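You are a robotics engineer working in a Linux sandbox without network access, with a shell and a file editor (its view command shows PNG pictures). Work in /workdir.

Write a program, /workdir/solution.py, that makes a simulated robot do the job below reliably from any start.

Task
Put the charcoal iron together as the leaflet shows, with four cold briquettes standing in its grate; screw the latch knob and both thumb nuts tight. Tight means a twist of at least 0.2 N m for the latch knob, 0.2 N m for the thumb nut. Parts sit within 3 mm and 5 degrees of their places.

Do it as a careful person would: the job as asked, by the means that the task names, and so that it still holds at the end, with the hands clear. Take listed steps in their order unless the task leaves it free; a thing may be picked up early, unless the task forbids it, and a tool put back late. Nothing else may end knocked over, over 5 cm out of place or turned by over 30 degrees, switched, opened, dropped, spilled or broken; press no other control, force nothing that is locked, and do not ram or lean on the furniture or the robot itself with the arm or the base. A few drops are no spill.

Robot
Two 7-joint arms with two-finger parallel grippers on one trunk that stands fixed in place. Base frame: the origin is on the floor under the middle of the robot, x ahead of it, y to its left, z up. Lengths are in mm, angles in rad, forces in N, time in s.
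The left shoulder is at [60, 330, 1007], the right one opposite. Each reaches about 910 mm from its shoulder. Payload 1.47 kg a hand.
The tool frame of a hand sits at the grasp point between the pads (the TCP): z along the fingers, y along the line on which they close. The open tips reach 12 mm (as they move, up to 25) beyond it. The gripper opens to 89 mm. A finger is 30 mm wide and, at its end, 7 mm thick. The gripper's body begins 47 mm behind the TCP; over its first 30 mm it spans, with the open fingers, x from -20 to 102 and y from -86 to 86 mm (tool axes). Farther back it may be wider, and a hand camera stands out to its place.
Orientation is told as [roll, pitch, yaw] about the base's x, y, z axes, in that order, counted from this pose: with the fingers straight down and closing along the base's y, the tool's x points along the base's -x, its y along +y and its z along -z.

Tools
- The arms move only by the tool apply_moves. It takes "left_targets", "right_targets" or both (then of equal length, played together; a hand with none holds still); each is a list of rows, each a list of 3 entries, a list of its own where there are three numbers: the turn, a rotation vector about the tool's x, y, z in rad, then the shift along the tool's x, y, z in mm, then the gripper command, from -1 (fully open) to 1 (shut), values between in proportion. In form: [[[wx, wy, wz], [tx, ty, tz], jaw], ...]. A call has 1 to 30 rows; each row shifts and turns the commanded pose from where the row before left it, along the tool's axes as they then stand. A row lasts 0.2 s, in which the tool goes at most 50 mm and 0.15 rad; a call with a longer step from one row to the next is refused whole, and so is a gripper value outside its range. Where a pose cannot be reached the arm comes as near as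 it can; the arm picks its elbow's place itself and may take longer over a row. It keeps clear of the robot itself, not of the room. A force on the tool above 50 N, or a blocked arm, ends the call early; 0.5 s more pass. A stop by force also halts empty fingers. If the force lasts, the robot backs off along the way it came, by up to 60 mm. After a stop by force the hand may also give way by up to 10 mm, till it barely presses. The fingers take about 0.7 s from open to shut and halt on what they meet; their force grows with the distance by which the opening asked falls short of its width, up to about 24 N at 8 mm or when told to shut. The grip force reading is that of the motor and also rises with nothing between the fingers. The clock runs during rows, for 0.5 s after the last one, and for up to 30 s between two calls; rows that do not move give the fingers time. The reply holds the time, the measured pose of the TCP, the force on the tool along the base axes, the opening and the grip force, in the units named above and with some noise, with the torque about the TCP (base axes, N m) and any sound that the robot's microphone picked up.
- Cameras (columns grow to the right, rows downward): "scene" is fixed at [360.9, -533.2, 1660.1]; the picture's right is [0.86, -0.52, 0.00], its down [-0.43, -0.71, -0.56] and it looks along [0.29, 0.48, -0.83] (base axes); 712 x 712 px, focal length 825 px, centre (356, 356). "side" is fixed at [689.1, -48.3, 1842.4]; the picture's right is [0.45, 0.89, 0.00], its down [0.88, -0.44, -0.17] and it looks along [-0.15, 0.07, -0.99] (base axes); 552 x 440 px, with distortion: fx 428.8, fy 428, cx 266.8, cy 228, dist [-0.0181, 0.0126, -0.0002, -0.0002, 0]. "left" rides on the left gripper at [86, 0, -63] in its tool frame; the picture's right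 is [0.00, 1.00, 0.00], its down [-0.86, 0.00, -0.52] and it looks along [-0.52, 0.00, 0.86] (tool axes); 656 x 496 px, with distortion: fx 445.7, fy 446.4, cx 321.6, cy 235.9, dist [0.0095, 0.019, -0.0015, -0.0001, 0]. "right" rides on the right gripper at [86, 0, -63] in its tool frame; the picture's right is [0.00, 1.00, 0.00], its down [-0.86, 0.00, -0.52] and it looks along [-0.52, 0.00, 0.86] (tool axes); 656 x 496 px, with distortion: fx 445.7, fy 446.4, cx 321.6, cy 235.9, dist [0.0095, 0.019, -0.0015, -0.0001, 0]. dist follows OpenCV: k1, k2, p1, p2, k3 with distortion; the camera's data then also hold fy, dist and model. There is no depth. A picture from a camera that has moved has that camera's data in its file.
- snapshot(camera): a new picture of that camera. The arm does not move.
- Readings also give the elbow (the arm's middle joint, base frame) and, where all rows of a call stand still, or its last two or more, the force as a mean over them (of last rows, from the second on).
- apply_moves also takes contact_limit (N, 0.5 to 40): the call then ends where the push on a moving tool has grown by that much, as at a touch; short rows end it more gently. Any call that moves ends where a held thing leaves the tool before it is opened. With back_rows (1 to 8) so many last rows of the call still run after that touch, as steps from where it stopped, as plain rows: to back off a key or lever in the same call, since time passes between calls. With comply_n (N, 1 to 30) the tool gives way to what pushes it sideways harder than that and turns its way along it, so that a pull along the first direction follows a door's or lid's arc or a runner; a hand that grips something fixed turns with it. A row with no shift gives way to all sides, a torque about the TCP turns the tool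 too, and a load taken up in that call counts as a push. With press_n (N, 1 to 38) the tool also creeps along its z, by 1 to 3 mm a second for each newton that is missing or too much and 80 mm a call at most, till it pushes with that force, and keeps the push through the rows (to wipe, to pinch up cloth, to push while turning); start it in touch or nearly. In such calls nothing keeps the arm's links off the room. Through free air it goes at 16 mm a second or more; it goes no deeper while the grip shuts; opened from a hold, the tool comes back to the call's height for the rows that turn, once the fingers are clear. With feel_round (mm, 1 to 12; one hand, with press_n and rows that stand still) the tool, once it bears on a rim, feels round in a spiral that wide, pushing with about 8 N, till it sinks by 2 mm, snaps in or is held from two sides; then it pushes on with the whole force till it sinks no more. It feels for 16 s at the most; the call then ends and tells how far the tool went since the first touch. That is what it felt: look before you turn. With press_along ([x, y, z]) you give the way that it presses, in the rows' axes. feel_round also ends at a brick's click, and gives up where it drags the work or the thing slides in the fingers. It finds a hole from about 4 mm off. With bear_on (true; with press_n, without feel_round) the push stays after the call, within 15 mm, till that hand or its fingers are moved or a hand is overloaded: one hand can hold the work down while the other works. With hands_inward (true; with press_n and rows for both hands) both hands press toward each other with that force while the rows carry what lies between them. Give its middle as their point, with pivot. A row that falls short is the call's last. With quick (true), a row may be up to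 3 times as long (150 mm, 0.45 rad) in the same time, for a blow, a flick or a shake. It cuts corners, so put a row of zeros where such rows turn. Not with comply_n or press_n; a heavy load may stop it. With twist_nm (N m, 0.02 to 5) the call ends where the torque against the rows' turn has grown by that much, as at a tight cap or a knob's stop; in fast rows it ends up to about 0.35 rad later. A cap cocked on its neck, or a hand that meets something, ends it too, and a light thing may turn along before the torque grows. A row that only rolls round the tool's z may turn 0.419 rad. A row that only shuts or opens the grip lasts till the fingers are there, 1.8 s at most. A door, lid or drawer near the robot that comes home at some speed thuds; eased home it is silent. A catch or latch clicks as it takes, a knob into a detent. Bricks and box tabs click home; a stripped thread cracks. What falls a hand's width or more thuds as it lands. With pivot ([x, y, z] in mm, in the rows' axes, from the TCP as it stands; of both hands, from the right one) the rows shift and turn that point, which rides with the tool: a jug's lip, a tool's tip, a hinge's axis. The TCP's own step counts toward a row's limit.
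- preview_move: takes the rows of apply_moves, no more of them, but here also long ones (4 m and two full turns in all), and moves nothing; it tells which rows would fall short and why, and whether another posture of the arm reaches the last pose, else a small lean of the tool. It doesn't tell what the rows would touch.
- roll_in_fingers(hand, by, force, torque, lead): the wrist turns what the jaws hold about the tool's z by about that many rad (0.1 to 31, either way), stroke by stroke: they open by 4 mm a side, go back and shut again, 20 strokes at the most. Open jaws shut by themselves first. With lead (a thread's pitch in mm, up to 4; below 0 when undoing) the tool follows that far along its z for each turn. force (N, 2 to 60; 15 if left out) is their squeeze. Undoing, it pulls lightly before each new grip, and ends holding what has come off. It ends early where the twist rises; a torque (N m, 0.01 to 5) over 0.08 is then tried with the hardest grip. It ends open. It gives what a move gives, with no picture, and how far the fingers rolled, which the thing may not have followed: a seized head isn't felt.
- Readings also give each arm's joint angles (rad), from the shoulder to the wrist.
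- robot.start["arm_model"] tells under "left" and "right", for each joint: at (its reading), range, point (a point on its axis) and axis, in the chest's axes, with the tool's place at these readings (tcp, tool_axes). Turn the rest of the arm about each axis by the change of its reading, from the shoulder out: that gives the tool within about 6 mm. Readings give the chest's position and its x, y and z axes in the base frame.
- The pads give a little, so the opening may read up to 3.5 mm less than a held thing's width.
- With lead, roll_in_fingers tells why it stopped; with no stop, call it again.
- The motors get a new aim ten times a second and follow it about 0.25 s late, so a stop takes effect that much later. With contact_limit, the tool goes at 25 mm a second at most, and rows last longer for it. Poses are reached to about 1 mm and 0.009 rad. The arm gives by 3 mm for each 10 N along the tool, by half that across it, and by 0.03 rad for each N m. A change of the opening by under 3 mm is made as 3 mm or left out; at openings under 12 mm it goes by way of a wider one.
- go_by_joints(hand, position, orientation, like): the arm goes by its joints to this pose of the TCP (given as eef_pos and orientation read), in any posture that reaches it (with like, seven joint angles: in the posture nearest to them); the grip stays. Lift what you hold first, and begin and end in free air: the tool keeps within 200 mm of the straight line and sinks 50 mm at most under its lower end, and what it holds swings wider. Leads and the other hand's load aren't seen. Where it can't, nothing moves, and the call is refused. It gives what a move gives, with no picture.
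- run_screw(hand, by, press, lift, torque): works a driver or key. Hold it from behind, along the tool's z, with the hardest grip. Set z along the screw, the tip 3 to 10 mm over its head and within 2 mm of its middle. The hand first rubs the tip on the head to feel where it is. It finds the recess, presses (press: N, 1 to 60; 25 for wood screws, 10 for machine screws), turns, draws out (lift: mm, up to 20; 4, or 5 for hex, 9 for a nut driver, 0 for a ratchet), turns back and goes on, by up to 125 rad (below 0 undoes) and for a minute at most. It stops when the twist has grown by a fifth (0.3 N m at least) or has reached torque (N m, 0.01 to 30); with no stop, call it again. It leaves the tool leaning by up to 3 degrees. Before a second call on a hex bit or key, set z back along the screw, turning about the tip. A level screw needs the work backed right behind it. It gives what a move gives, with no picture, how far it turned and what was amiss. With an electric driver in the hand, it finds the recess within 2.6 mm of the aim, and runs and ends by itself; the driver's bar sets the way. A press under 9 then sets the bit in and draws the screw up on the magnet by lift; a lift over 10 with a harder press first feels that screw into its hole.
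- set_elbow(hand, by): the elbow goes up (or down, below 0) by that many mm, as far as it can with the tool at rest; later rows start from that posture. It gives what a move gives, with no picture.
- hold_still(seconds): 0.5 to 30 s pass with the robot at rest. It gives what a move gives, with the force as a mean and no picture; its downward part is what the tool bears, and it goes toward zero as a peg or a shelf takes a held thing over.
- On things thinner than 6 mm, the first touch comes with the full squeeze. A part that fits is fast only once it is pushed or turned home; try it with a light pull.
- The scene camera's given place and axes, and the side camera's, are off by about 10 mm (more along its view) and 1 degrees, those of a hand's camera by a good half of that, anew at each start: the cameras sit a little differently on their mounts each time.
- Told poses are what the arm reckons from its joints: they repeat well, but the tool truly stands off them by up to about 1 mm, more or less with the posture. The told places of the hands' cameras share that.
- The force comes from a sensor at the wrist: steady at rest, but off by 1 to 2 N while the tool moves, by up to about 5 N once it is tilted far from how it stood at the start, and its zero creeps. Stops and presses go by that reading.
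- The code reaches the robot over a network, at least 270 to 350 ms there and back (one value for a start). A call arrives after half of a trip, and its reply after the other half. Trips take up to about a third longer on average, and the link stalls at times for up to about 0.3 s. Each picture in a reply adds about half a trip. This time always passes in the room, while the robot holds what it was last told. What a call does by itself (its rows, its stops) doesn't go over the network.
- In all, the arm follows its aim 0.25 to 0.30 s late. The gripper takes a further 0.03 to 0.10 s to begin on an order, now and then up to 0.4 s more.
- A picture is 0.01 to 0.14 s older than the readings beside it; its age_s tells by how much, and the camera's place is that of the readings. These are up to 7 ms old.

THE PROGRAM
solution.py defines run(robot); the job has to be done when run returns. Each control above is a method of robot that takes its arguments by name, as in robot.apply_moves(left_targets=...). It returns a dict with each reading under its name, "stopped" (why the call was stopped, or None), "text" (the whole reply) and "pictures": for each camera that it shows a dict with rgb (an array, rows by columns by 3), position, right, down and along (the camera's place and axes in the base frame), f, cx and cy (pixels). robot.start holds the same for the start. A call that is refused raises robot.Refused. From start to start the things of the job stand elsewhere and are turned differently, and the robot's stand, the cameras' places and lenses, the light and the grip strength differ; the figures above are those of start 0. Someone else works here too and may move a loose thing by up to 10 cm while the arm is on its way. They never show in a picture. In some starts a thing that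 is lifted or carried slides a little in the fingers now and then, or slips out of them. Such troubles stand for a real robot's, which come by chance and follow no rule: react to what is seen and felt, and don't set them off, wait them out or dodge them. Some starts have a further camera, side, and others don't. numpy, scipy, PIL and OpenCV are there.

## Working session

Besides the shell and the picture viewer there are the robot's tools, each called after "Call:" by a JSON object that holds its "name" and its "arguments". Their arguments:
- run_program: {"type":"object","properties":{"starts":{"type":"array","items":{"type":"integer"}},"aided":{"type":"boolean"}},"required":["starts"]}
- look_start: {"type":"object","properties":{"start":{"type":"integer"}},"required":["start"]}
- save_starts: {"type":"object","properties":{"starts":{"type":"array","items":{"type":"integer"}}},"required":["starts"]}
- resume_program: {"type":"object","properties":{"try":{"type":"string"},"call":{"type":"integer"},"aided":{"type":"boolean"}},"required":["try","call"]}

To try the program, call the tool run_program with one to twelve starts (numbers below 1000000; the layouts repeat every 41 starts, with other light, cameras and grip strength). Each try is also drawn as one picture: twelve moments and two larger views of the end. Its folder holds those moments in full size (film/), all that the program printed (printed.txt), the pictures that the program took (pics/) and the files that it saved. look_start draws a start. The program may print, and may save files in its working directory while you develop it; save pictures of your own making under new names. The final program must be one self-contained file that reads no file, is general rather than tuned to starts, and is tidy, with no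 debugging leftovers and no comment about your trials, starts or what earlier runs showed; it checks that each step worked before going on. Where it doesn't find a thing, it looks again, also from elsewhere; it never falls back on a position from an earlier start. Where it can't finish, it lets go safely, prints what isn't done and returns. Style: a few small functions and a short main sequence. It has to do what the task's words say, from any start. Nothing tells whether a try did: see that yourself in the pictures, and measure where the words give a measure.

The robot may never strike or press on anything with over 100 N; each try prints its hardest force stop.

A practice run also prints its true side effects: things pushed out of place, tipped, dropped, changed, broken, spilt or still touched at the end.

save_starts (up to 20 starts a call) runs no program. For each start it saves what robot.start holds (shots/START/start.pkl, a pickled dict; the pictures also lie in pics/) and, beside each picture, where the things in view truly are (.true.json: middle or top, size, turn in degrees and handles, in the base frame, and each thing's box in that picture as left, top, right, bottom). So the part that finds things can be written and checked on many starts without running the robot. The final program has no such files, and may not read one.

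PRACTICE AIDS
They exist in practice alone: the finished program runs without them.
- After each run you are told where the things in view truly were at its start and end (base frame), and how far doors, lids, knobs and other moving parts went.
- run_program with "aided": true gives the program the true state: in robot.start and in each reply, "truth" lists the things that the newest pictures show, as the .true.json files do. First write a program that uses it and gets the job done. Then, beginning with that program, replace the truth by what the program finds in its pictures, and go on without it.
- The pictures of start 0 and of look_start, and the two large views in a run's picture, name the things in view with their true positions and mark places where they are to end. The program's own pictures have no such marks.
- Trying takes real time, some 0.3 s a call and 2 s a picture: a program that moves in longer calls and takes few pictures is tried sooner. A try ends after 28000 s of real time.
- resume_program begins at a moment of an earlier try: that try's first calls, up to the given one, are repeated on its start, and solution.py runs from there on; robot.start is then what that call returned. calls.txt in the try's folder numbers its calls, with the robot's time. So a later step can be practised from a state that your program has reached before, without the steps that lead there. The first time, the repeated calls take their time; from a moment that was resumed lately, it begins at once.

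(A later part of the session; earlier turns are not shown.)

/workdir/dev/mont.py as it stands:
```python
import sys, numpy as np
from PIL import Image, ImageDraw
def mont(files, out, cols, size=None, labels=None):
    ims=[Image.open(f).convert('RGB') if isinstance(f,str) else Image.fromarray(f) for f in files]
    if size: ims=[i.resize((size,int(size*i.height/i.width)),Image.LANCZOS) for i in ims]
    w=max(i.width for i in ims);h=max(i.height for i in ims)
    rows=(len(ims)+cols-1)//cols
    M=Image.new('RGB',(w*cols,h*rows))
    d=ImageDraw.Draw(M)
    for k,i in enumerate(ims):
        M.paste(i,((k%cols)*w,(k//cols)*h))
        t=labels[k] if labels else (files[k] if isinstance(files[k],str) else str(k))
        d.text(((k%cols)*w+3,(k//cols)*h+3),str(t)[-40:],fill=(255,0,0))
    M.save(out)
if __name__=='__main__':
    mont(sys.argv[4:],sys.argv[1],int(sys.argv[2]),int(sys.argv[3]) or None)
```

Call:
{"name": "save_starts", "arguments": {"starts": [20,21,22,23,24,25,26,27,28,29,30]}}

```text
shots/20: start.pkl, pics/000_scene.true.json, pics/000_right.true.json, pics/000_left.true.json, pics/000_side.true.json
shots/21: start.pkl, pics/000_scene.true.json, pics/000_right.true.json, pics/000_left.true.json, pics/000_side.true.json
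shots/22: start.pkl, pics/000_scene.true.json, pics/000_right.true.json, pics/000_left.true.json, pics/000_side.true.json
shots/23: start.pkl, pics/000_scene.true.json, pics/000_right.true.json, pics/000_left.true.json, pics/000_side.true.json
shots/24: start.pkl, pics/000_scene.true.json, pics/000_right.true.json, pics/000_left.true.json, pics/000_side.true.json
shots/25: start.pkl, pics/000_scene.true.json, pics/000_right.true.json, pics/000_left.true.json, pics/000_side.true.json
shots/26: start.pkl, pics/000_scene.true.json, pics/000_right.true.json, pics/000_left.true.json, pics/000_side.true.json
shots/27: start.pkl, pics/000_scene.true.json, pics/000_right.true.json, pics/000_left.true.json, pics/000_side.true.json
shots/28: start.pkl, pics/000_scene.true.json, pics/000_right.true.json, pics/000_left.true.json, pics/000_side.true.json
shots/29: start.pkl, pics/000_scene.true.json, pics/000_right.true.json, pics/000_left.true.json, pics/000_side.true.json
shots/30: start.pkl, pics/000_scene.true.json, pics/000_right.true.json, pics/000_left.true.json, pics/000_side.true.json
```

```bash
cd /workdir; cat > dev/truth.py <<'EOF'
import json,glob,sys
def things(s):
    out=[]
    for f in sorted(glob.glob(f'/workdir/shots/{s}/pics/*.true.json')):
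        for t in json.load(open(f))['things']:
            if 'yaw' in t and not any(o['name']==t['name'] and o['centre']==t['centre'] for o in out): out.append(t)
    return out
ab={'fire grate':'G','charcoal briquette':'B','iron lid':'L','heat shield':'S','handle pillar':'P','wooden handle':'H','latch knob':'K','thumb nut':'N','charcoal iron':'I','iron parts board':'D','iron leaflet':'F'}
if __name__=='__main__':
    for s in sys.argv[1:]:
        T=sorted(things(s),key=lambda t:'DILSHGBPKNF'.find(ab.get(t['name'],'?')))
        D=T[0]['centre']
        print(s,D,' '.join(f"{ab.get(t['name'],t['name'])}({t['centre'][0]-D[0]:.0f},{t['centre'][1]-D[1]:.0f},{t['centre'][2]-D[2]:.0f}{'|%d'%t['yaw'] if (t['tilt'] or ab[t['name']] in 'DILSHGF') else ''}{'' if not t['tilt'] else '/T%d'%t['tilt']})" for t in T))
EOF
python3 dev/truth.py $(seq 0 30)
```

```text
0 [610.0, 0.0, 752.0] D(0,0,0|-90) I(5,2,42|-90) L(-75,-295,49|-90) S(45,-290,10|-90) H(129,-33,11|-82) G(-104,302,23|103) B(8,243,20) B(158,395,20) B(191,179,2|92/T90) B(110,273,20) P(-188,-98,-2|92/T90) P(130,-146,22) K(-153,-54,14|163/T90) N(-181,-166,-5) N(-150,28,7)
1 [510.0, -150.0, 752.0] D(0,0,0|-90) I(5,2,42|-90) L(-108,-356,49|-95) S(45,-290,10|-90) H(120,-290,11|-90) G(101,385,23|23) B(195,228,2|-89/T90) B(-150,174,20) B(21,250,20) B(-154,312,20) P(-189,-13,-2|91/T90) P(142,155,22) K(110,-81,14|-21/T90) N(-190,-183,-5) N(51,-170,7)
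2 [510.0, -100.0, 752.0] D(0,0,0|-90) I(5,2,42|-90) L(-75,-295,49|-90) S(45,-290,10|-90) H(125,-102,11|69) G(-69,336,23|-14) B(-95,168,20) B(190,308,2|87/T90) B(137,60,20) B(199,241,2|87/T90) P(-101,-125,22) P(-189,204,10) K(-182,-99,2|-54/T90) N(-186,-251,-5) N(24,165,7)
3 [610.0, 0.0, 752.0] D(0,0,0|-90) I(5,2,42|-90) L(-75,-295,49|-90) S(45,-290,10|-90) H(139,-186,11|80) G(-111,352,23|62) B(125,372,20) B(59,355,20) B(-102,20,20) B(148,123,20) P(-179,55,10) P(118,-36,22) K(20,-166,14|20/T90) N(113,60,7) N(-176,-216,-5)
4 [610.0, 50.0, 752.0] D(0,0,0|-90) I(5,2,42|-90) L(-75,-295,49|-90) S(45,-290,10|-90) H(120,-290,11|-90) G(-71,382,23|-167) B(78,421,20) B(12,215,20) B(-182,15,8) B(108,337,20) P(-197,149,-2|-100/T91) P(-92,252,22) K(-150,116,14|95/T90) N(170,-9,-2|-103/T29) N(101,-157,7)
5 [560.0, -50.0, 752.0] D(0,0,0|-90) I(5,2,42|-90) L(-75,-295,49|-90) S(45,-290,10|-90) H(138,-265,11|94) G(53,483,17|-178/T7) B(21,371,20) B(-193,217,8) B(106,218,20) B(-79,176,20) P(25,302,22) P(-122,184,22) K(-182,-1,2|160/T90) N(-101,39,7) N(112,-55,7)
6 [560.0, -150.0, 752.0] D(0,0,0|-90) I(5,2,42|-90) L(-75,-295,49|-90) S(45,-290,10|-90) H(120,-290,11|-90) G(-136,311,23|-83) B(34,231,20) B(199,316,2|-88/T90) B(123,203,20) B(111,463,8) P(20,319,22) P(149,-21,22) K(116,-123,14|104/T90) N(-170,179,-2|-35/T28) N(136,73,7)
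7 [460.0, 0.0, 752.0] D(0,0,0|-90) I(5,2,42|-90) L(-75,-295,49|-90) S(45,-290,10|-90) H(128,-329,11|85) G(-98,346,23|-36) B(98,394,20) B(128,39,20) B(132,222,20) B(191,-67,8|97/T62) P(38,204,22) P(124,-96,22) K(99,-10,14|3/T90) N(-168,90,1|98/T59) N(-150,178,7)
8 [610.0, 0.0, 752.0] D(0,0,0|-90) I(5,2,42|-90) L(-75,-295,49|-90) S(45,-290,10|-90) H(120,-290,11|-90) G(-64,406,23|104) B(42,201,20) B(132,161,20) B(-147,30,20) B(-104,269,20) P(-94,187,22) P(137,248,22) K(-195,-221,2|45/T90) N(-49,198,7) N(155,88,7)
9 [460.0, 50.0, 752.0] D(0,0,0|-90) I(5,2,42|-90) L(-137,-335,49|-114) S(45,-290,10|-90) H(111,-313,11|88) G(-138,289,23|116) B(130,255,20) B(4,299,20) B(143,29,20) B(-192,53,2|92/T90) P(39,342,22) P(-105,150,22) K(109,-110,14|-168/T90) N(128,-163,7) N(12,162,7) F(329,14,121|-96)
10 [510.0, 50.0, 752.0] D(0,0,0|-90) I(5,2,42|-90) L(-75,-295,49|-90) S(45,-290,10|-90) H(120,-290,11|-90) G(-94,332,23|-141) B(141,210,20) B(-56,159,20) B(-146,80,20) B(158,16,20) P(146,290,22) P(100,-173,22) K(-193,-232,2|160/T90) N(130,111,7) N(185,-149,-5)
11 [510.0, -50.0, 752.0] D(0,0,0|-90) I(5,2,42|-90) L(-75,-295,49|-90) S(45,-290,10|-90) H(135,-260,11|-104) G(-77,341,23|-74) B(106,320,20) B(34,173,20) B(48,452,8) B(110,162,20) P(-91,6,22) P(-175,-242,10) K(-98,52,14|-64/T90) N(-168,-102,1|-99/T60) N(143,-3,7)
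12 [510.0, -100.0, 752.0] D(0,0,0|-90) I(5,2,42|-90) L(-75,-295,49|-90) S(45,-290,10|-90) H(109,-261,11|83) G(-106,250,23|-83) B(115,320,20) B(123,122,20) B(73,446,8) B(159,27,20) P(-151,-77,22) P(5,312,22) K(-92,-52,14|116/T90) N(-170,46,-2|84/T28) N(-104,14,7)
13 [510.0, -100.0, 752.0] D(0,0,0|-90) I(5,2,42|-90) L(-75,-295,49|-90) S(45,-290,10|-90) H(120,-290,11|-90) G(-95,369,23|42) B(94,327,20) B(199,242,2|-91/T90) B(147,-14,20) B(-90,116,20) P(11,220,22) P(-185,-105,10) K(126,92,14|-65/T90) N(168,-95,1|59/T54) N(-168,23,1|155/T57)
14 [560.0, -150.0, 752.0] D(0,0,0|-90) I(5,2,42|-90) L(-107,-353,49|-113) S(45,-290,10|-90) H(128,-178,11|72) G(-87,312,23|-171) B(154,212,20) B(102,446,8) B(-190,122,2|-88/T90) B(7,463,8) P(-38,173,22) P(-173,196,10) K(107,53,14|5/T90) N(183,-10,-5) N(-158,-101,7)
15 [560.0, 50.0, 752.0] D(0,0,0|-90) I(5,2,42|-90) L(-75,-295,49|-90) S(45,-290,10|-90) H(141,-16,11|-116) G(-84,268,23|-112) B(92,428,20) B(133,199,20) B(155,121,20) B(65,247,20) P(96,129,22) P(-191,19,10) K(89,-163,14|98/T90) N(177,-130,-5) N(-194,-135,-5)
16 [460.0, -50.0, 752.0] D(0,0,0|-90) I(5,2,42|-90) L(-75,-295,49|-90) S(45,-290,10|-90) H(120,-290,11|-90) G(-37,269,23|84) B(21,411,20) B(-179,184,8) B(192,318,2|90/T90) B(125,-8,20) P(-175,-58,10) P(-192,233,10) K(-140,33,14|179/T90) N(-180,-167,-5) N(133,-104,7) F(317,10,121|-87)
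17 [410.0, 0.0, 752.0] D(0,0,0|-90) I(5,2,42|-90) L(-112,-344,49|-71) S(45,-290,10|-90) H(155,-352,11|-83) G(-81,315,23|84) B(25,328,20) B(43,449,8) B(178,207,8) B(115,18,20) P(61,268,22) P(131,184,22) K(111,-82,14|109/T90) N(-168,52,1|28/T55) N(102,97,7) F(340,0,121|-90)
18 [510.0, -50.0, 752.0] D(0,0,0|-90) I(5,2,42|-90) L(-82,-331,49|98) S(45,-290,10|-90) H(120,-290,11|-90) G(-43,299,23|-36) B(192,244,2|96/T90) B(78,477,8) B(-25,448,8) B(106,228,20) P(136,302,22) P(9,165,22) K(148,-170,14|131/T90) N(37,-170,7) N(-170,161,-2|-66/T28)
19 [560.0, 0.0, 752.0] D(0,0,0|-90) I(5,2,42|-90) L(-75,-295,49|-90) S(45,-290,10|-90) H(134,-305,11|77) G(-92,270,23|-4) B(126,421,20) B(192,109,7|37/T68) B(-127,149,20) B(-15,406,20) P(126,-49,22) P(22,362,22) K(14,175,14|92/T90) N(-175,-238,-5) N(-104,-7,7)
20 [510.0, -100.0, 752.0] D(0,0,0|-90) I(5,2,42|-90) L(-75,-295,49|-90) S(45,-290,10|-90) H(145,-209,11|-90) G(-26,348,23|87) B(131,218,20) B(-115,217,20) B(107,276,20) B(126,353,20) P(-190,18,10) P(-187,162,10) K(49,-173,14|88/T90) N(101,111,7) N(-175,-282,-5) F(297,1,121|-96)
21 [610.0, -50.0, 752.0] D(0,0,0|-90) I(5,1,42|-90) L(-121,-334,49|122) S(45,-290,10|-90) H(117,-174,11|-85) G(-103,337,23|140) B(59,160,20) B(37,313,20) B(141,160,20) B(202,-98,2|85/T90) P(-101,14,22) P(-198,183,10) K(-93,-103,14|-72/T90) N(-22,166,7) N(-175,41,-5)
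22 [460.0, 0.0, 752.0] D(0,0,0|-90) I(5,2,42|-90) L(-75,-295,49|-90) S(45,-290,10|-90) H(120,-290,11|-90) G(-110,343,23|1) B(152,215,20) B(-1,470,2|177/T90) B(-189,145,8) B(128,342,20) P(-103,42,22) P(84,217,22) K(-186,-134,2|50/T90) N(-71,208,7) N(-102,113,7)
23 [510.0, 50.0, 752.0] D(0,0,0|-90) I(5,2,42|-90) L(-75,-295,49|-90) S(45,-290,10|-90) H(120,-290,11|-90) G(-89,403,23|-101) B(156,284,20) B(150,142,20) B(55,323,20) B(-23,214,20) P(-139,-61,22) P(-172,186,10) K(-182,-64,2|-69/T90) N(138,-15,7) N(-184,254,-5)
24 [510.0, 0.0, 752.0] D(0,0,0|-90) I(5,2,42|-90) L(-115,-372,49|-111) S(45,-290,10|-90) H(131,-321,11|-72) G(-75,303,23|-90) B(15,289,20) B(-60,167,20) B(19,208,20) B(147,325,20) P(178,73,10) P(-180,262,10) K(105,-174,14|9/T90) N(134,147,7) N(-130,151,7)
25 [560.0, -50.0, 752.0] D(0,0,0|-90) I(5,1,42|-90) L(-75,-295,49|-90) S(45,-290,10|-90) H(152,-90,11|-103) G(-75,303,23|-90) B(-77,177,20) B(124,472,2|-174/T90) B(-177,74,8) B(-15,461,2|4/T90) P(138,119,22) P(43,278,22) K(-27,175,14|-51/T90) N(181,132,-5) N(-137,155,7)
26 [560.0, 0.0, 752.0] D(0,0,0|-90) I(5,2,42|-90) L(-75,-295,49|-90) S(45,-290,10|-90) H(126,-325,11|-102) G(-124,295,23|123) B(141,463,2|2/T90) B(183,27,7|108/T71) B(198,301,2|-90/T90) B(23,467,8) P(96,268,22) P(22,168,22) K(-179,-265,2|159/T90) N(127,79,7) N(115,-140,7)
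27 [510.0, 50.0, 752.0] D(0,0,0|-90) I(5,1,42|-90) L(-85,-292,49|99) S(45,-290,10|-90) H(121,-174,11|71) G(-93,247,23|-22) B(107,316,20) B(155,338,20) B(107,142,20) B(-99,411,20) P(24,370,22) P(-159,-106,22) K(-134,56,14|5/T90) N(157,20,7) N(-170,1,-2|0/T28)
28 [610.0, 0.0, 752.0] D(0,0,0|-90) I(5,2,42|-90) L(-75,-295,49|-90) S(45,-290,10|-90) H(111,-321,11|96) G(-84,380,23|28) B(108,103,20) B(100,172,20) B(91,452,8) B(19,250,20) P(64,300,22) P(178,125,10) K(146,-155,14|-121/T90) N(-192,163,-5) N(-171,-38,-2|105/T27)
29 [610.0, -100.0, 752.0] D(0,0,0|-90) I(5,2,42|-90) L(-75,-295,49|-90) S(45,-290,10|-90) H(120,-290,11|-90) G(-101,329,23|-95) B(125,220,20) B(49,176,20) B(153,102,20) B(-1,289,20) P(-185,55,-2|-77/T90) P(183,-74,-2|-90/T90) K(-195,-180,2|-140/T90) N(150,-28,7) N(-44,198,7)
30 [560.0, -150.0, 752.0] D(0,0,0|-90) I(5,2,42|-90) L(-75,-295,49|-90) S(45,-290,10|-90) H(149,-195,11|-115) G(-130,370,23|-107) B(96,453,8) B(110,296,20) B(202,-11,2|-96/T90) B(191,56,2|88/T90) P(-184,-195,-2|-80/T90) P(4,346,22) K(-140,71,14|-120/T90) N(100,12,7) N(-168,-72,1|60/T55)
```

```bash
cd /workdir; which gcc cc g++ clang; python3 --version; python3 -c "
import numpy as np,time
a=np.random.rand(2000,2000).astype('f');t=time.time();a@a;print(16/(time.time()-t),'GFlops')"
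python3 - <<'EOF'
import pickle,numpy as np
for s in range(0,31,2):
    d=pickle.load(open(f'/workdir/shots/{s}/start.pkl','rb'))
    p=d['pictures']['left']; q=d['pictures']['right']
    print(s,d['left_eef_pos'],d['left_orientation'],d['right_eef_pos'],d['chest position'],p['rgb'].shape,p['f'],p.get('dist'),q['rgb'].shape,q['f'],d['pictures']['scene']['position'])
    from scipy.spatial.transform import Rotation as Ro
    R=Ro.from_euler('xyz',d['left_orientation']).as_matrix()@np.diag([-1,1,-1])
    print('    cam in tool',np.round(R.T@(p['position']-d['left_eef_pos']),1),np.round(R.T@p['along'],3),np.round(R.T@p['right'],3))
EOF
python3 dev/mont.py view/m1.png 4 480 shots/{1,2,3,4,5,6,7,8,9,10,11,12}/pics/000_right.png
```

```text
Python 3.13.15
324.9949828564787 GFlops
0 [487.8, 302.0, 1034.1] [0.0, 0.0, 0.0] [372.1, -122.3, 1079.4] [-0.0, -0.0, 1007.0] (496, 656, 3) 445.7 [ 0.0095  0.019  -0.0015 -0.0001  0.    ] (496, 656, 3) 445.7 [ 360.9 -533.2 1660.1]
    cam in tool [ 86.7  -0.8 -62.8] [-0.519  0.002  0.855] [ 0.001  1.    -0.001]
2 [383.5, 79.0, 1060.5] [0.0, 0.0, 0.002] [405.4, -223.7, 1060.0] [0.1, 0.0, 1006.9] (496, 656, 3) 445.7 [ 0.0095  0.019  -0.0015 -0.0001  0.    ] (496, 656, 3) 445.7 [ 340.6  660.9 1410.7]
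    cam in tool [ 86.8  -0.6 -62.8] [-0.517 -0.001  0.856] [-0.     1.     0.001]
4 [350.9, 174.3, 1111.2] [0.002, 0.0, -0.003] [416.1, -201.7, 1038.3] [0.0, -0.1, 1007.1] (496, 656, 3) 445.7 [ 0.0095  0.019  -0.0015 -0.0001  0.    ] (496, 656, 3) 445.7 [ 112.7  745.1 1388.9]
    cam in tool [ 86.8  -0.5 -63. ] [-0.517  0.     0.856] [-0.001  1.    -0.001]
6 [449.7, 110.0, 1012.4] [0.0, 0.0, 0.002] [355.0, -297.0, 1090.9] [0.0, 0.1, 1007.1] (496, 656, 3) 445.7 [ 0.0095  0.019  -0.0015 -0.0001  0.    ] (496, 656, 3) 445.7 [ 344.9 -872.6 1487.2]
    cam in tool [ 86.6  -0.7 -62.6] [-0.517 -0.     0.856] [0.001 1.    0.001]
8 [431.0, 168.7, 1058.7] [0.0, 0.0, 0.002] [436.3, -154.3, 1046.8] [-0.1, 0.2, 1007.1] (496, 656, 3) 445.7 [ 0.0095  0.019  -0.0015 -0.0001  0.    ] (496, 656, 3) 445.7 [  33.3  905.3 2298.9]
    cam in tool [ 86.4  -0.9 -63.2] [-0.518 -0.001  0.855] [-0.001  1.     0.   ]
10 [422.1, 189.7, 1052.6] [0.001, 0.0, 0.003] [359.0, -155.8, 1084.5] [-0.1, -0.1, 1006.9] (496, 656, 3) 445.7 [ 0.0095  0.019  -0.0015 -0.0001  0.    ] (496, 656, 3) 445.7 [ 191.9  795.1 1393.1]
    cam in tool [ 86.5  -0.8 -63.3] [-0.516 -0.001  0.857] [-0.     1.     0.001]
12 [447.4, 119.8, 1026.4] [0.0, 0.0, 0.002] [395.2, -240.3, 1066.3] [-0.1, 0.1, 1007.0] (496, 656, 3) 445.7 [ 0.0095  0.019  -0.0015 -0.0001  0.    ] (496, 656, 3) 445.7 [ 170.4  613.5 1462.8]
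    cam in tool [ 86.7  -0.4 -62.7] [-0.517  0.     0.856] [-0.001  1.    -0.001]
14 [459.9, 50.9, 984.5] [0.0, 0.0, 0.002] [420.5, -328.6, 1042.2] [-0.0, 0.0, 1007.0] (496, 656, 3) 445.7 [ 0.0095  0.019  -0.0015 -0.0001  0.    ] (496, 656, 3) 445.7 [ 714.4 -658.8 1714.5]
    cam in tool [ 86.7  -0.5 -62.9] [-0.516 -0.002  0.856] [-0.002  1.     0.001]
16 [436.8, 154.0, 1043.6] [0.002, 0.0, 0.002] [397.2, -237.1, 1052.0] [-0.0, 0.1, 1007.1] (496, 656, 3) 445.7 [ 0.0095  0.019  -0.0015 -0.0001  0.    ] (496, 656, 3) 445.7 [ 253.  -748.6 1447. ]
    cam in tool [ 86.9  -0.7 -63. ] [-0.516 -0.001  0.857] [0.001 1.    0.002]
18 [409.2, 215.2, 1037.7] [0.0, 0.0, 0.0] [434.3, -159.6, 1028.0] [0.0, 0.2, 1007.0] (496, 656, 3) 445.7 [ 0.0095  0.019  -0.0015 -0.0001  0.    ] (496, 656, 3) 445.7 [ 925.9 -527.5 1615. ]
    cam in tool [ 86.5  -0.8 -62.7] [-0.517 -0.001  0.856] [-0.     1.     0.001]
20 [453.9, 90.8, 1013.6] [0.0, 0.0, 0.0] [388.5, -251.3, 1088.9] [0.0, 0.0, 1007.0] (496, 656, 3) 445.7 [ 0.0095  0.019  -0.0015 -0.0001  0.    ] (496, 656, 3) 445.7 [ 749.7 -736.6 1488.5]
    cam in tool [ 86.7  -0.9 -62.8] [-0.519 -0.     0.855] [0.002 1.    0.001]
22 [368.1, 133.4, 1097.8] [-0.002, 0.002, 0.002] [420.2, -193.4, 1040.4] [-0.0, -0.1, 1007.0] (496, 656, 3) 445.7 [ 0.0095  0.019  -0.0015 -0.0001  0.    ] (496, 656, 3) 445.7 [ 513.   807.8 1438.2]
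    cam in tool [ 86.6  -0.8 -63.2] [-0.518  0.002  0.855] [-0.001  1.    -0.002]
24 [468.7, 211.1, 1015.4] [0.0, 0.002, 0.002] [414.3, -205.8, 1081.6] [0.1, -0.0, 1007.0] (496, 656, 3) 445.7 [ 0.0095  0.019  -0.0015 -0.0001  0.    ] (496, 656, 3) 445.7 [ 858.4  626.2 1437.1]
    cam in tool [ 86.6  -0.9 -62.9] [-0.518 -0.     0.856] [0.001 1.    0.001]
26 [370.1, 128.6, 1077.8] [0.0, 0.0, 0.0] [552.4, -322.5, 1023.9] [-0.1, 0.2, 1006.9] (496, 656, 3) 445.7 [ 0.0095  0.019  -0.0015 -0.0001  0.    ] (496, 656, 3) 445.7 [ 301.2  679.3 1619.2]
    cam in tool [ 86.8  -0.9 -62.8] [-0.518  0.002  0.855] [ 0.001  1.    -0.002]
28 [339.0, 196.4, 1113.9] [-0.002, 0.004, 0.009] [436.7, -154.3, 1063.0] [-0.1, 0.1, 1006.8] (496, 656, 3) 445.7 [ 0.0095  0.019  -0.0015 -0.0001  0.    ] (496, 656, 3) 445.7 [ 289.5  685.7 1525.6]
    cam in tool [ 87.   -0.7 -63.1] [-0.517 -0.001  0.856] [-0.001  1.     0.001]
30 [388.7, 45.3, 1065.6] [0.001, 0.0, 0.002] [357.5, -293.6, 1088.5] [-0.1, 0.2, 1007.1] (496, 656, 3) 445.7 [ 0.0095  0.019  -0.0015 -0.0001  0.    ] (496, 656, 3) 445.7 [ 293.   530.  1566.1]
    cam in tool [ 86.4  -0.4 -63.1] [-0.518 -0.002  0.855] [-0.002  1.     0.002]which: no gcc in (/usr/local/sbin:/usr/local/bin:/usr/sbin:/usr/bin:/sbin:/bin)
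which: no cc in (/usr/local/sbin:/usr/local/bin:/usr/sbin:/usr/bin:/sbin:/bin)
which: no g++ in (/usr/local/sbin:/usr/local/bin:/usr/sbin:/usr/bin:/sbin:/bin)
which: no clang in (/usr/local/sbin:/usr/local/bin:/usr/sbin:/usr/bin:/sbin:/bin)
```

View /workdir/view/m1.png

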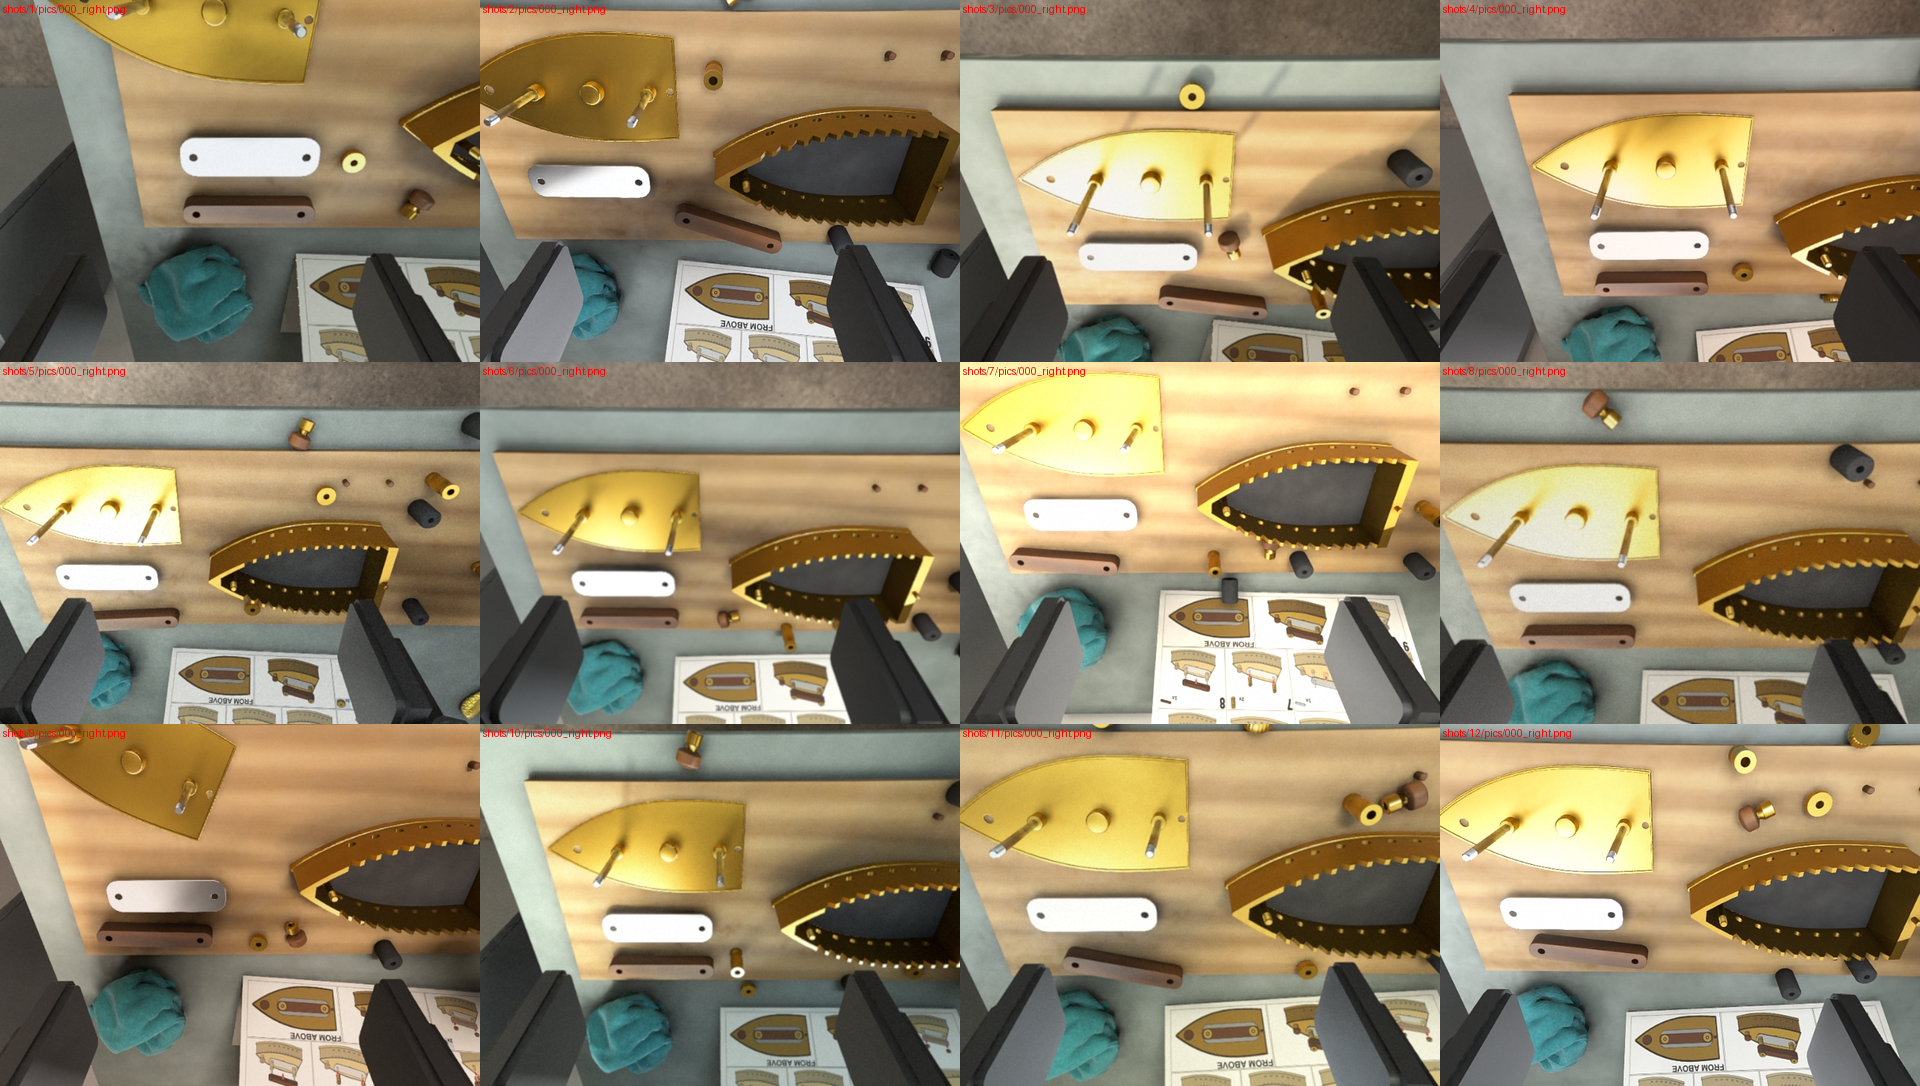

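```bash
cd /workdir; cat > solution.py <<'EOF'
import time, pickle, os
import numpy as np
from scipy.spatial.transform import Rotation as Rot
DOWN=np.diag([-1.,1,-1])
def pose(r,h):
    return Rot.from_euler('xyz',r[h+'_orientation']).as_matrix()@DOWN, np.array(r[h+'_eef_pos'],float)
def rows(R0,p0,R1,p1,jaw,step=45,turn=0.14):
    w=Rot.from_matrix(R0.T@R1).as_rotvec()
    n=int(max(1,np.ceil(np.linalg.norm(w)/turn),np.ceil(np.linalg.norm(p1-p0)/step)))
    out=[];R=R0
    for i in range(n):
        out.append([(w/n).tolist(),(R.T@(p1-p0)/n).tolist(),jaw])
        R=R@Rot.from_rotvec(w/n).as_matrix()
    return out
def ori(yaw,tilt):
    return Rot.from_euler('z',yaw,degrees=True).as_matrix()@DOWN@Rot.from_euler('y',tilt,degrees=True).as_matrix()
def run(robot):
    print(os.getcwd(), os.path.exists('/workdir/dev/truth.py'))
    r=robot.start
    print(r.keys()); print(r['truth'][:2])
    def go(h,R,p,jaw=-1):
        nonlocal r
        t=time.time()
        r=robot.apply_moves(**{h+'_targets':rows(*pose(r,h),R,np.array(p,float),jaw)})
        R1,p1=pose(r,h)
        print('move',round(time.time()-t,2),r['time'],r['stopped'],list(r['pictures']),p1-p,np.round(Rot.from_matrix(R.T@R1).as_rotvec(),4),r[h+'_joint angles'],r[h+'_width'])
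    def snap(c):
        t=time.time()
        s=robot.snapshot(camera=c)
        print('snap',round(time.time()-t,2),list(s['pictures']),s.keys())
        return s
    go('right',ori(0,0),[500,-250,950])
    print(r['text'])
    s=snap('right'); print(s['text'])
    go('right',ori(0,31),[560,-290,980])
    snap('right')
    go('right',ori(0,31),[560,-290,980],1)
    snap('right')
    print(r['text'])
    go('left',ori(0,31),[560,300,980],0)
    snap('left')
    print(robot.preview_move(left_targets=[[[0,0,0],[-600,0,0],0]])['text'])
    t=time.time()
    r=robot.go_by_joints(hand='left',position=[500,250,950],orientation=[0,0,3.1])
    print(time.time()-t,r['text'])
    snap('left');snap('scene');snap('side')
EOF
```

```text
(no output)
```

Call:
{"name": "run_program", "arguments": {"starts": [0], "aided": true}}

```text
start 0: the program ran to its end; ended at 16 s after 13 calls; force stops 0; side effects: none; picture: runs/003_start0/film.png
truly, at the start (base frame, mm): fire grate middle [506.0, 302.0, 775.0], turned 103.0 degrees; charcoal briquette middle [618.0, 243.0, 772.0], turned 149.0 degrees; charcoal briquette middle [768.0, 395.0, 772.0], turned 73.0 degrees; charcoal briquette middle [801.0, 179.0, 754.0], turned 92.0 degrees; charcoal briquette middle [720.0, 273.0, 772.0], turned 32.0 degrees; iron lid middle [535.0, -295.0, 801.0], turned -90.0 degrees; heat shield middle [655.0, -290.0, 762.0], turned -90.0 degrees; handle pillar middle [422.0, -98.0, 750.0], turned 92.0 degrees; handle pillar middle [740.0, -146.0, 774.0], turned -37.0 degrees; wooden handle middle [739.0, -33.0, 763.0], turned -82.0 degrees; latch knob middle [457.0, -54.0, 766.0], turned 163.0 degrees; thumb nut middle [429.0, -166.0, 747.0], turned 135.0 degrees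; thumb nut middle [460.0, 28.0, 759.0], turned -17.0 degrees; charcoal iron middle [615.0, 2.0, 794.0], turned -90.0 degrees; iron parts board middle [610.0, 0.0, 752.0], turned -90.0 degrees
truly, at the end (base frame, mm): fire grate middle [506.0, 302.0, 775.0], turned 103.0 degrees; charcoal briquette middle [618.0, 243.0, 772.0], turned 149.0 degrees; charcoal briquette middle [768.0, 395.0, 772.0], turned 73.0 degrees; charcoal briquette middle [801.0, 179.0, 754.0], turned 92.0 degrees; charcoal briquette middle [720.0, 273.0, 772.0], turned 32.0 degrees; iron lid middle [535.0, -295.0, 801.0], turned -90.0 degrees; heat shield middle [655.0, -290.0, 762.0], turned -90.0 degrees; handle pillar middle [422.0, -98.0, 750.0], turned 92.0 degrees; handle pillar middle [740.0, -146.0, 774.0], turned -37.0 degrees; wooden handle middle [739.0, -33.0, 763.0], turned -82.0 degrees; latch knob middle [457.0, -54.0, 766.0], turned 163.0 degrees; thumb nut middle [429.0, -166.0, 747.0], turned 135.0 degrees; thumb nut middle [460.0, 28.0, 759.0], turned -17.0 degrees; charcoal iron middle [615.0, 2.0, 794.0], turned -90.0 degrees; iron parts board middle [610.0, 0.0, 752.0], turned -90.0 degrees; teal t-shirt middle [889.0, -358.0, 769.0], its own corners (two of the hem, then the upper outer ends) [[944.0, -342.0, 741.0], [931.0, -405.0, 741.0], [897.0, -458.0, 742.0], [844.0, -342.0, 741.0]], the middle of its top edge [894.0, -412.0, 767.0], 21% lying open
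res'])
taken
move 1.9 5.6 None [] [ 0.5 -0.6  0.3] [-0.003  -0.0041 -0.    ] [0.033, 0.614, 0.044, 1.136, 0.019, 1.927, -3.065] 88.8
snap 0.78 ['right'] dict_keys(['stopped', 'text', 'taken', 'truth', 'pictures'])
move 1.23 7.6 None [] [-1.   0.3 -0.2] [ 0.002  -0.      0.0017] [0.037, 0.613, 0.044, 1.141, 0.014, 1.929, -3.061] 0.0
snap 0.69 ['right'] dict_keys(['stopped', 'text', 'taken', 'truth', 'pictures'])
time: 7.6
left_eef_pos: [487.8, 302.1, 1034.1]
left_orientation: [0.0, 0.0, 0.0]
left_ft_force: [-0.5, 0.0, 0.2]
left_torque: [0.0, -0.07, 0.0]
left_width: 88.8
left_gripper_force: 0.1
left_joint angles: [1.295, -0.394, -1.051, 2.018, -0.351, 1.342, -2.779]
left_elbow: [80.1, 428.1, 1287.1]
right_eef_pos: [559.0, -289.7, 979.8]
right_orientation: [-0.003, 0.541, -0.002]
right_ft_force: [0.1, -0.2, 0.0]
right_torque: [0.03, 0.02, -0.02]
right_width: 0.0
right_gripper_force: 19.4
right_joint angles: [0.037, 0.613, 0.044, 1.141, 0.014, 1.929, -3.061]
right_elbow: [271.1, -320.0, 1216.1]
right joints allow a turn about the tool's z of: [6.283, 0.0]
chest position: [-0.0, -0.0, 1007.0]
chest axes: [[1.0, 0.0, 0.0], [0.0, 1.0, 0.0], [0.0, 0.0, 1.0]]
move 1.84 10.0 None [] [ 0.3 -0.6 -0.3] [ 0.0015 -0.0001 -0.0026] [2.653, -0.806, -2.178, 1.115, -0.442, 2.011, -2.758] 44.5
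snap 0.74 ['left'] dict_keys(['stopped', 'text', 'taken', 'truth', 'pictures'])
left hand would fall short: row 1 (row 1: joint 1 at its end (1 is at the shoulder); short by 531.0 mm and 0.0 rad; no clear posture reaches the last pose from here)
3.3733487129211426 time: 15.0
left_eef_pos: [500.0, 250.0, 949.9]
left_orientation: [0.004, -0.002, 3.103]
left_ft_force: [-0.3, 0.5, 0.5]
left_torque: [-0.07, -0.04, 0.0]
left_width: 44.5
left_gripper_force: 0.1
left_joint angles: [0.536, -0.058, -0.353, 2.154, -0.019, 1.044, 0.155]
left_elbow: [97.1, 329.0, 1302.0]
right_eef_pos: [559.0, -289.9, 979.9]
right_orientation: [-0.003, 0.541, -0.002]
right_ft_force: [0.1, -0.1, 0.1]
right_torque: [0.02, 0.02, -0.01]
right_width: 0.0
right_gripper_force: 18.9
right_joint angles: [0.035, 0.613, 0.044, 1.141, 0.014, 1.929, -3.061]
right_elbow: [271.1, -320.0, 1217.0]
chest position: [-0.0, -0.0, 1007.0]
chest axes: [[1.0, 0.0, 0.0], [0.0, 1.0, 0.0], [0.0, 0.0, 1.0]]
snap 0.72 ['left'] dict_keys(['stopped', 'text', 'taken', 'truth', 'pictures'])
snap 0.85 ['scene'] dict_keys(['stopped', 'text', 'taken', 'truth', 'pictures'])
snap 0.76 ['side'] dict_keys(['stopped', 'text', 'taken', 'truth', 'pictures'])
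```

```bash
cd /workdir; ls -R runs/003_start0 | head -60; head -c 3000 runs/003_start0/printed.txt; cat runs/003_start0/calls.txt; python3 dev/mont.py view/m1.png 3 0 runs/003_start0/pics/*_{right,left}.png
```

```text
runs/003_start0:
calls.txt
film
film.png
pics
printed.txt
solution.py

runs/003_start0/film:
00_0s.png
01_0s.png
02_6s.png
03_6s.png
04_6s.png
05_11s.png
06_11s.png
07_16s.png
08_16s.png
09_16s.png
10_16s.png
11_16s.png

runs/003_start0/pics:
000_left.json
000_left.png
000_right.json
000_right.png
000_scene.json
000_scene.png
000_side.json
000_side.png
002_right.json
002_right.png
005_right.json
005_right.png
007_right.json
007_right.png
009_left.json
009_left.png
013_left.json
013_left.png
014_scene.json
014_scene.png
015_side.json
015_side.png
/workdir/runs/003_start0 True
dict_keys(['stopped', 'text', 'time', 'left_eef_pos', 'left_orientation', 'left_ft_force', 'left_torque', 'left_width', 'left_gripper_force', 'left_joint angles', 'left_elbow', 'right_eef_pos', 'right_orientation', 'right_ft_force', 'right_torque', 'right_width', 'right_gripper_force', 'right_joint angles', 'right_elbow', 'chest position', 'chest axes', 'truth', 'pictures', 'arm_model'])
[{'name': 'fire grate', 'centre': [506.0, 302.0, 775.0], 'size': [187.0, 111.0, 46.0], 'yaw': 103.0, 'tilt': 0, 'foot_top_z': [752.0, 798.0]}, {'name': 'charcoal briquette', 'centre': [618.0, 243.0, 772.0], 'size': [28.0, 28.0, 40.0], 'yaw': 149.0, 'tilt': 0, 'foot_top_z': [752.0, 792.0]}]
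move 1.74 2.6 None [] [-0.6  0.3 -0.4] [ 0.     0.002 -0.002] [0.949, -0.075, -0.754, 2.154, -0.059, 1.045, -2.916] 88.8
time: 2.6
left_eef_pos: [487.9, 302.0, 1034.2]
left_orientation: [0.0, 0.0, 0.0]
left_ft_force: [-0.1, 0.0, 0.3]
left_torque: [0.01, -0.02, 0.0]
left_width: 88.8
left_gripper_force: 0.1
left_joint angles: [1.295, -0.394, -1.051, 2.018, -0.351, 1.342, -2.779]
left_elbow: [80.1, 428.1, 1287.1]
right_eef_pos: [499.4, -249.7, 949.6]
right_orientation: [0.0, 0.002, 0.002]
right_ft_force: [0.0, -0.1, 0.2]
right_torque: [0.02, 0.01, 0.0]
right_width: 88.8
right_gripper_force: 0.1
right_joint angles: [0.949, -0.075, -0.754, 2.154, -0.059, 1.045, -2.916]
right_elbow: [99.0, -337.9, 1302.0]
right joints allow a turn about the tool's z of: [5.934, -0.175]
chest position: [-0.0, -0.0, 1007.0]
chest axes: [[1.0, 0.0, 0.0], [0.0, 1.0, 0.0], [0.0, 0.0, 1.0]]
snap 0.73 ['right'] dict_keys(['stopped', 'text', 'taken', 'truth', 'pictures'])
taken
move 1.9 5.6 None [] [ 0.5 -0.6  0.3] [-0.003  -0.0041 -0.    ] [0.033, 0.614, 0.044, 1.136, 0.019, 1.927, -3.065] 88.8
snap 0.78 ['right'] dict_keys(['stopped', 'text', 'taken', 'truth', 'pictures'])
move 1.23 7.6 None [] [-1.   0.3 -0.2] [ 0.002  -0.      0.0017] [0.037, 0.613, 0.044, 1.141, 0.014, 1.929, -3.061] 0.0
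snap 0.69 ['right'] dict_keys(['stopped', 'text', 'taken', 'truth', 'pictures'])
time: 7.6
left_eef_pos: [487.8, 302.1, 1034.1]
left_orientation: [0.0, 0.0, 0.0]
left_ft_force: [-0.5, 0.0, 0.2]
left_torque: [0.0, -0.07, 0.0]
left_width: 88.8
left_gripper_force: 0.1
left_joint angles: [1.295, -0.394, -1.051, 2.018, -0.351, 1.342, -2.779]
left_elbow: [80.1, 428.1, 1287.1]
right_eef_pos: [559.0, -289.7, 979.8]
right_orientation: [-0.003, 0.541, -0.002]
right_ft_force: [0.1, -0.2, 0.0]
right_torque: [0.03, 0.02, -0.02]
right_width: 0.0
right_gripper_force: 19.4
right_joint angles: [0.037, 0.613, 0.044, 1.141, 0.014, 1.929, -3.061]
right_elbow: [271.1, -320.0, 1216.1]
right joints allow a turn about the tool's z of: [6.283, 0.0]
chest position: [-0.0, -0.0, 1007.0]
chest axes: [[1.0, 0.0, 0.0], [0.0, 1.0, 0.0], [0.0, 0.0, 1.0]]
move 1.84 10.0 None [] [ 0.3 -0.6 -0.3] [ 0.0015 -0.0001 -0.0026] [2.653, -0.806, -2.178, 1.115, -0.442, 2.011, -2.758] 44.5
snap 0.74 ['left'] dict_keys(['stopped', 'tex1 2.6 s apply_moves
2 2.8 s snapshot
3 5.6 s apply_moves
4 5.9 s snapshot
5 7.6 s apply_moves
6 7.9 s snapshot
7 10.0 s apply_moves
8 10.3 s snapshot
9 10.8 s preview_move
10 15.0 s go_by_joints
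11 15.3 s snapshot
12 15.8 s snapshot
13 16.2 s snapshot
```

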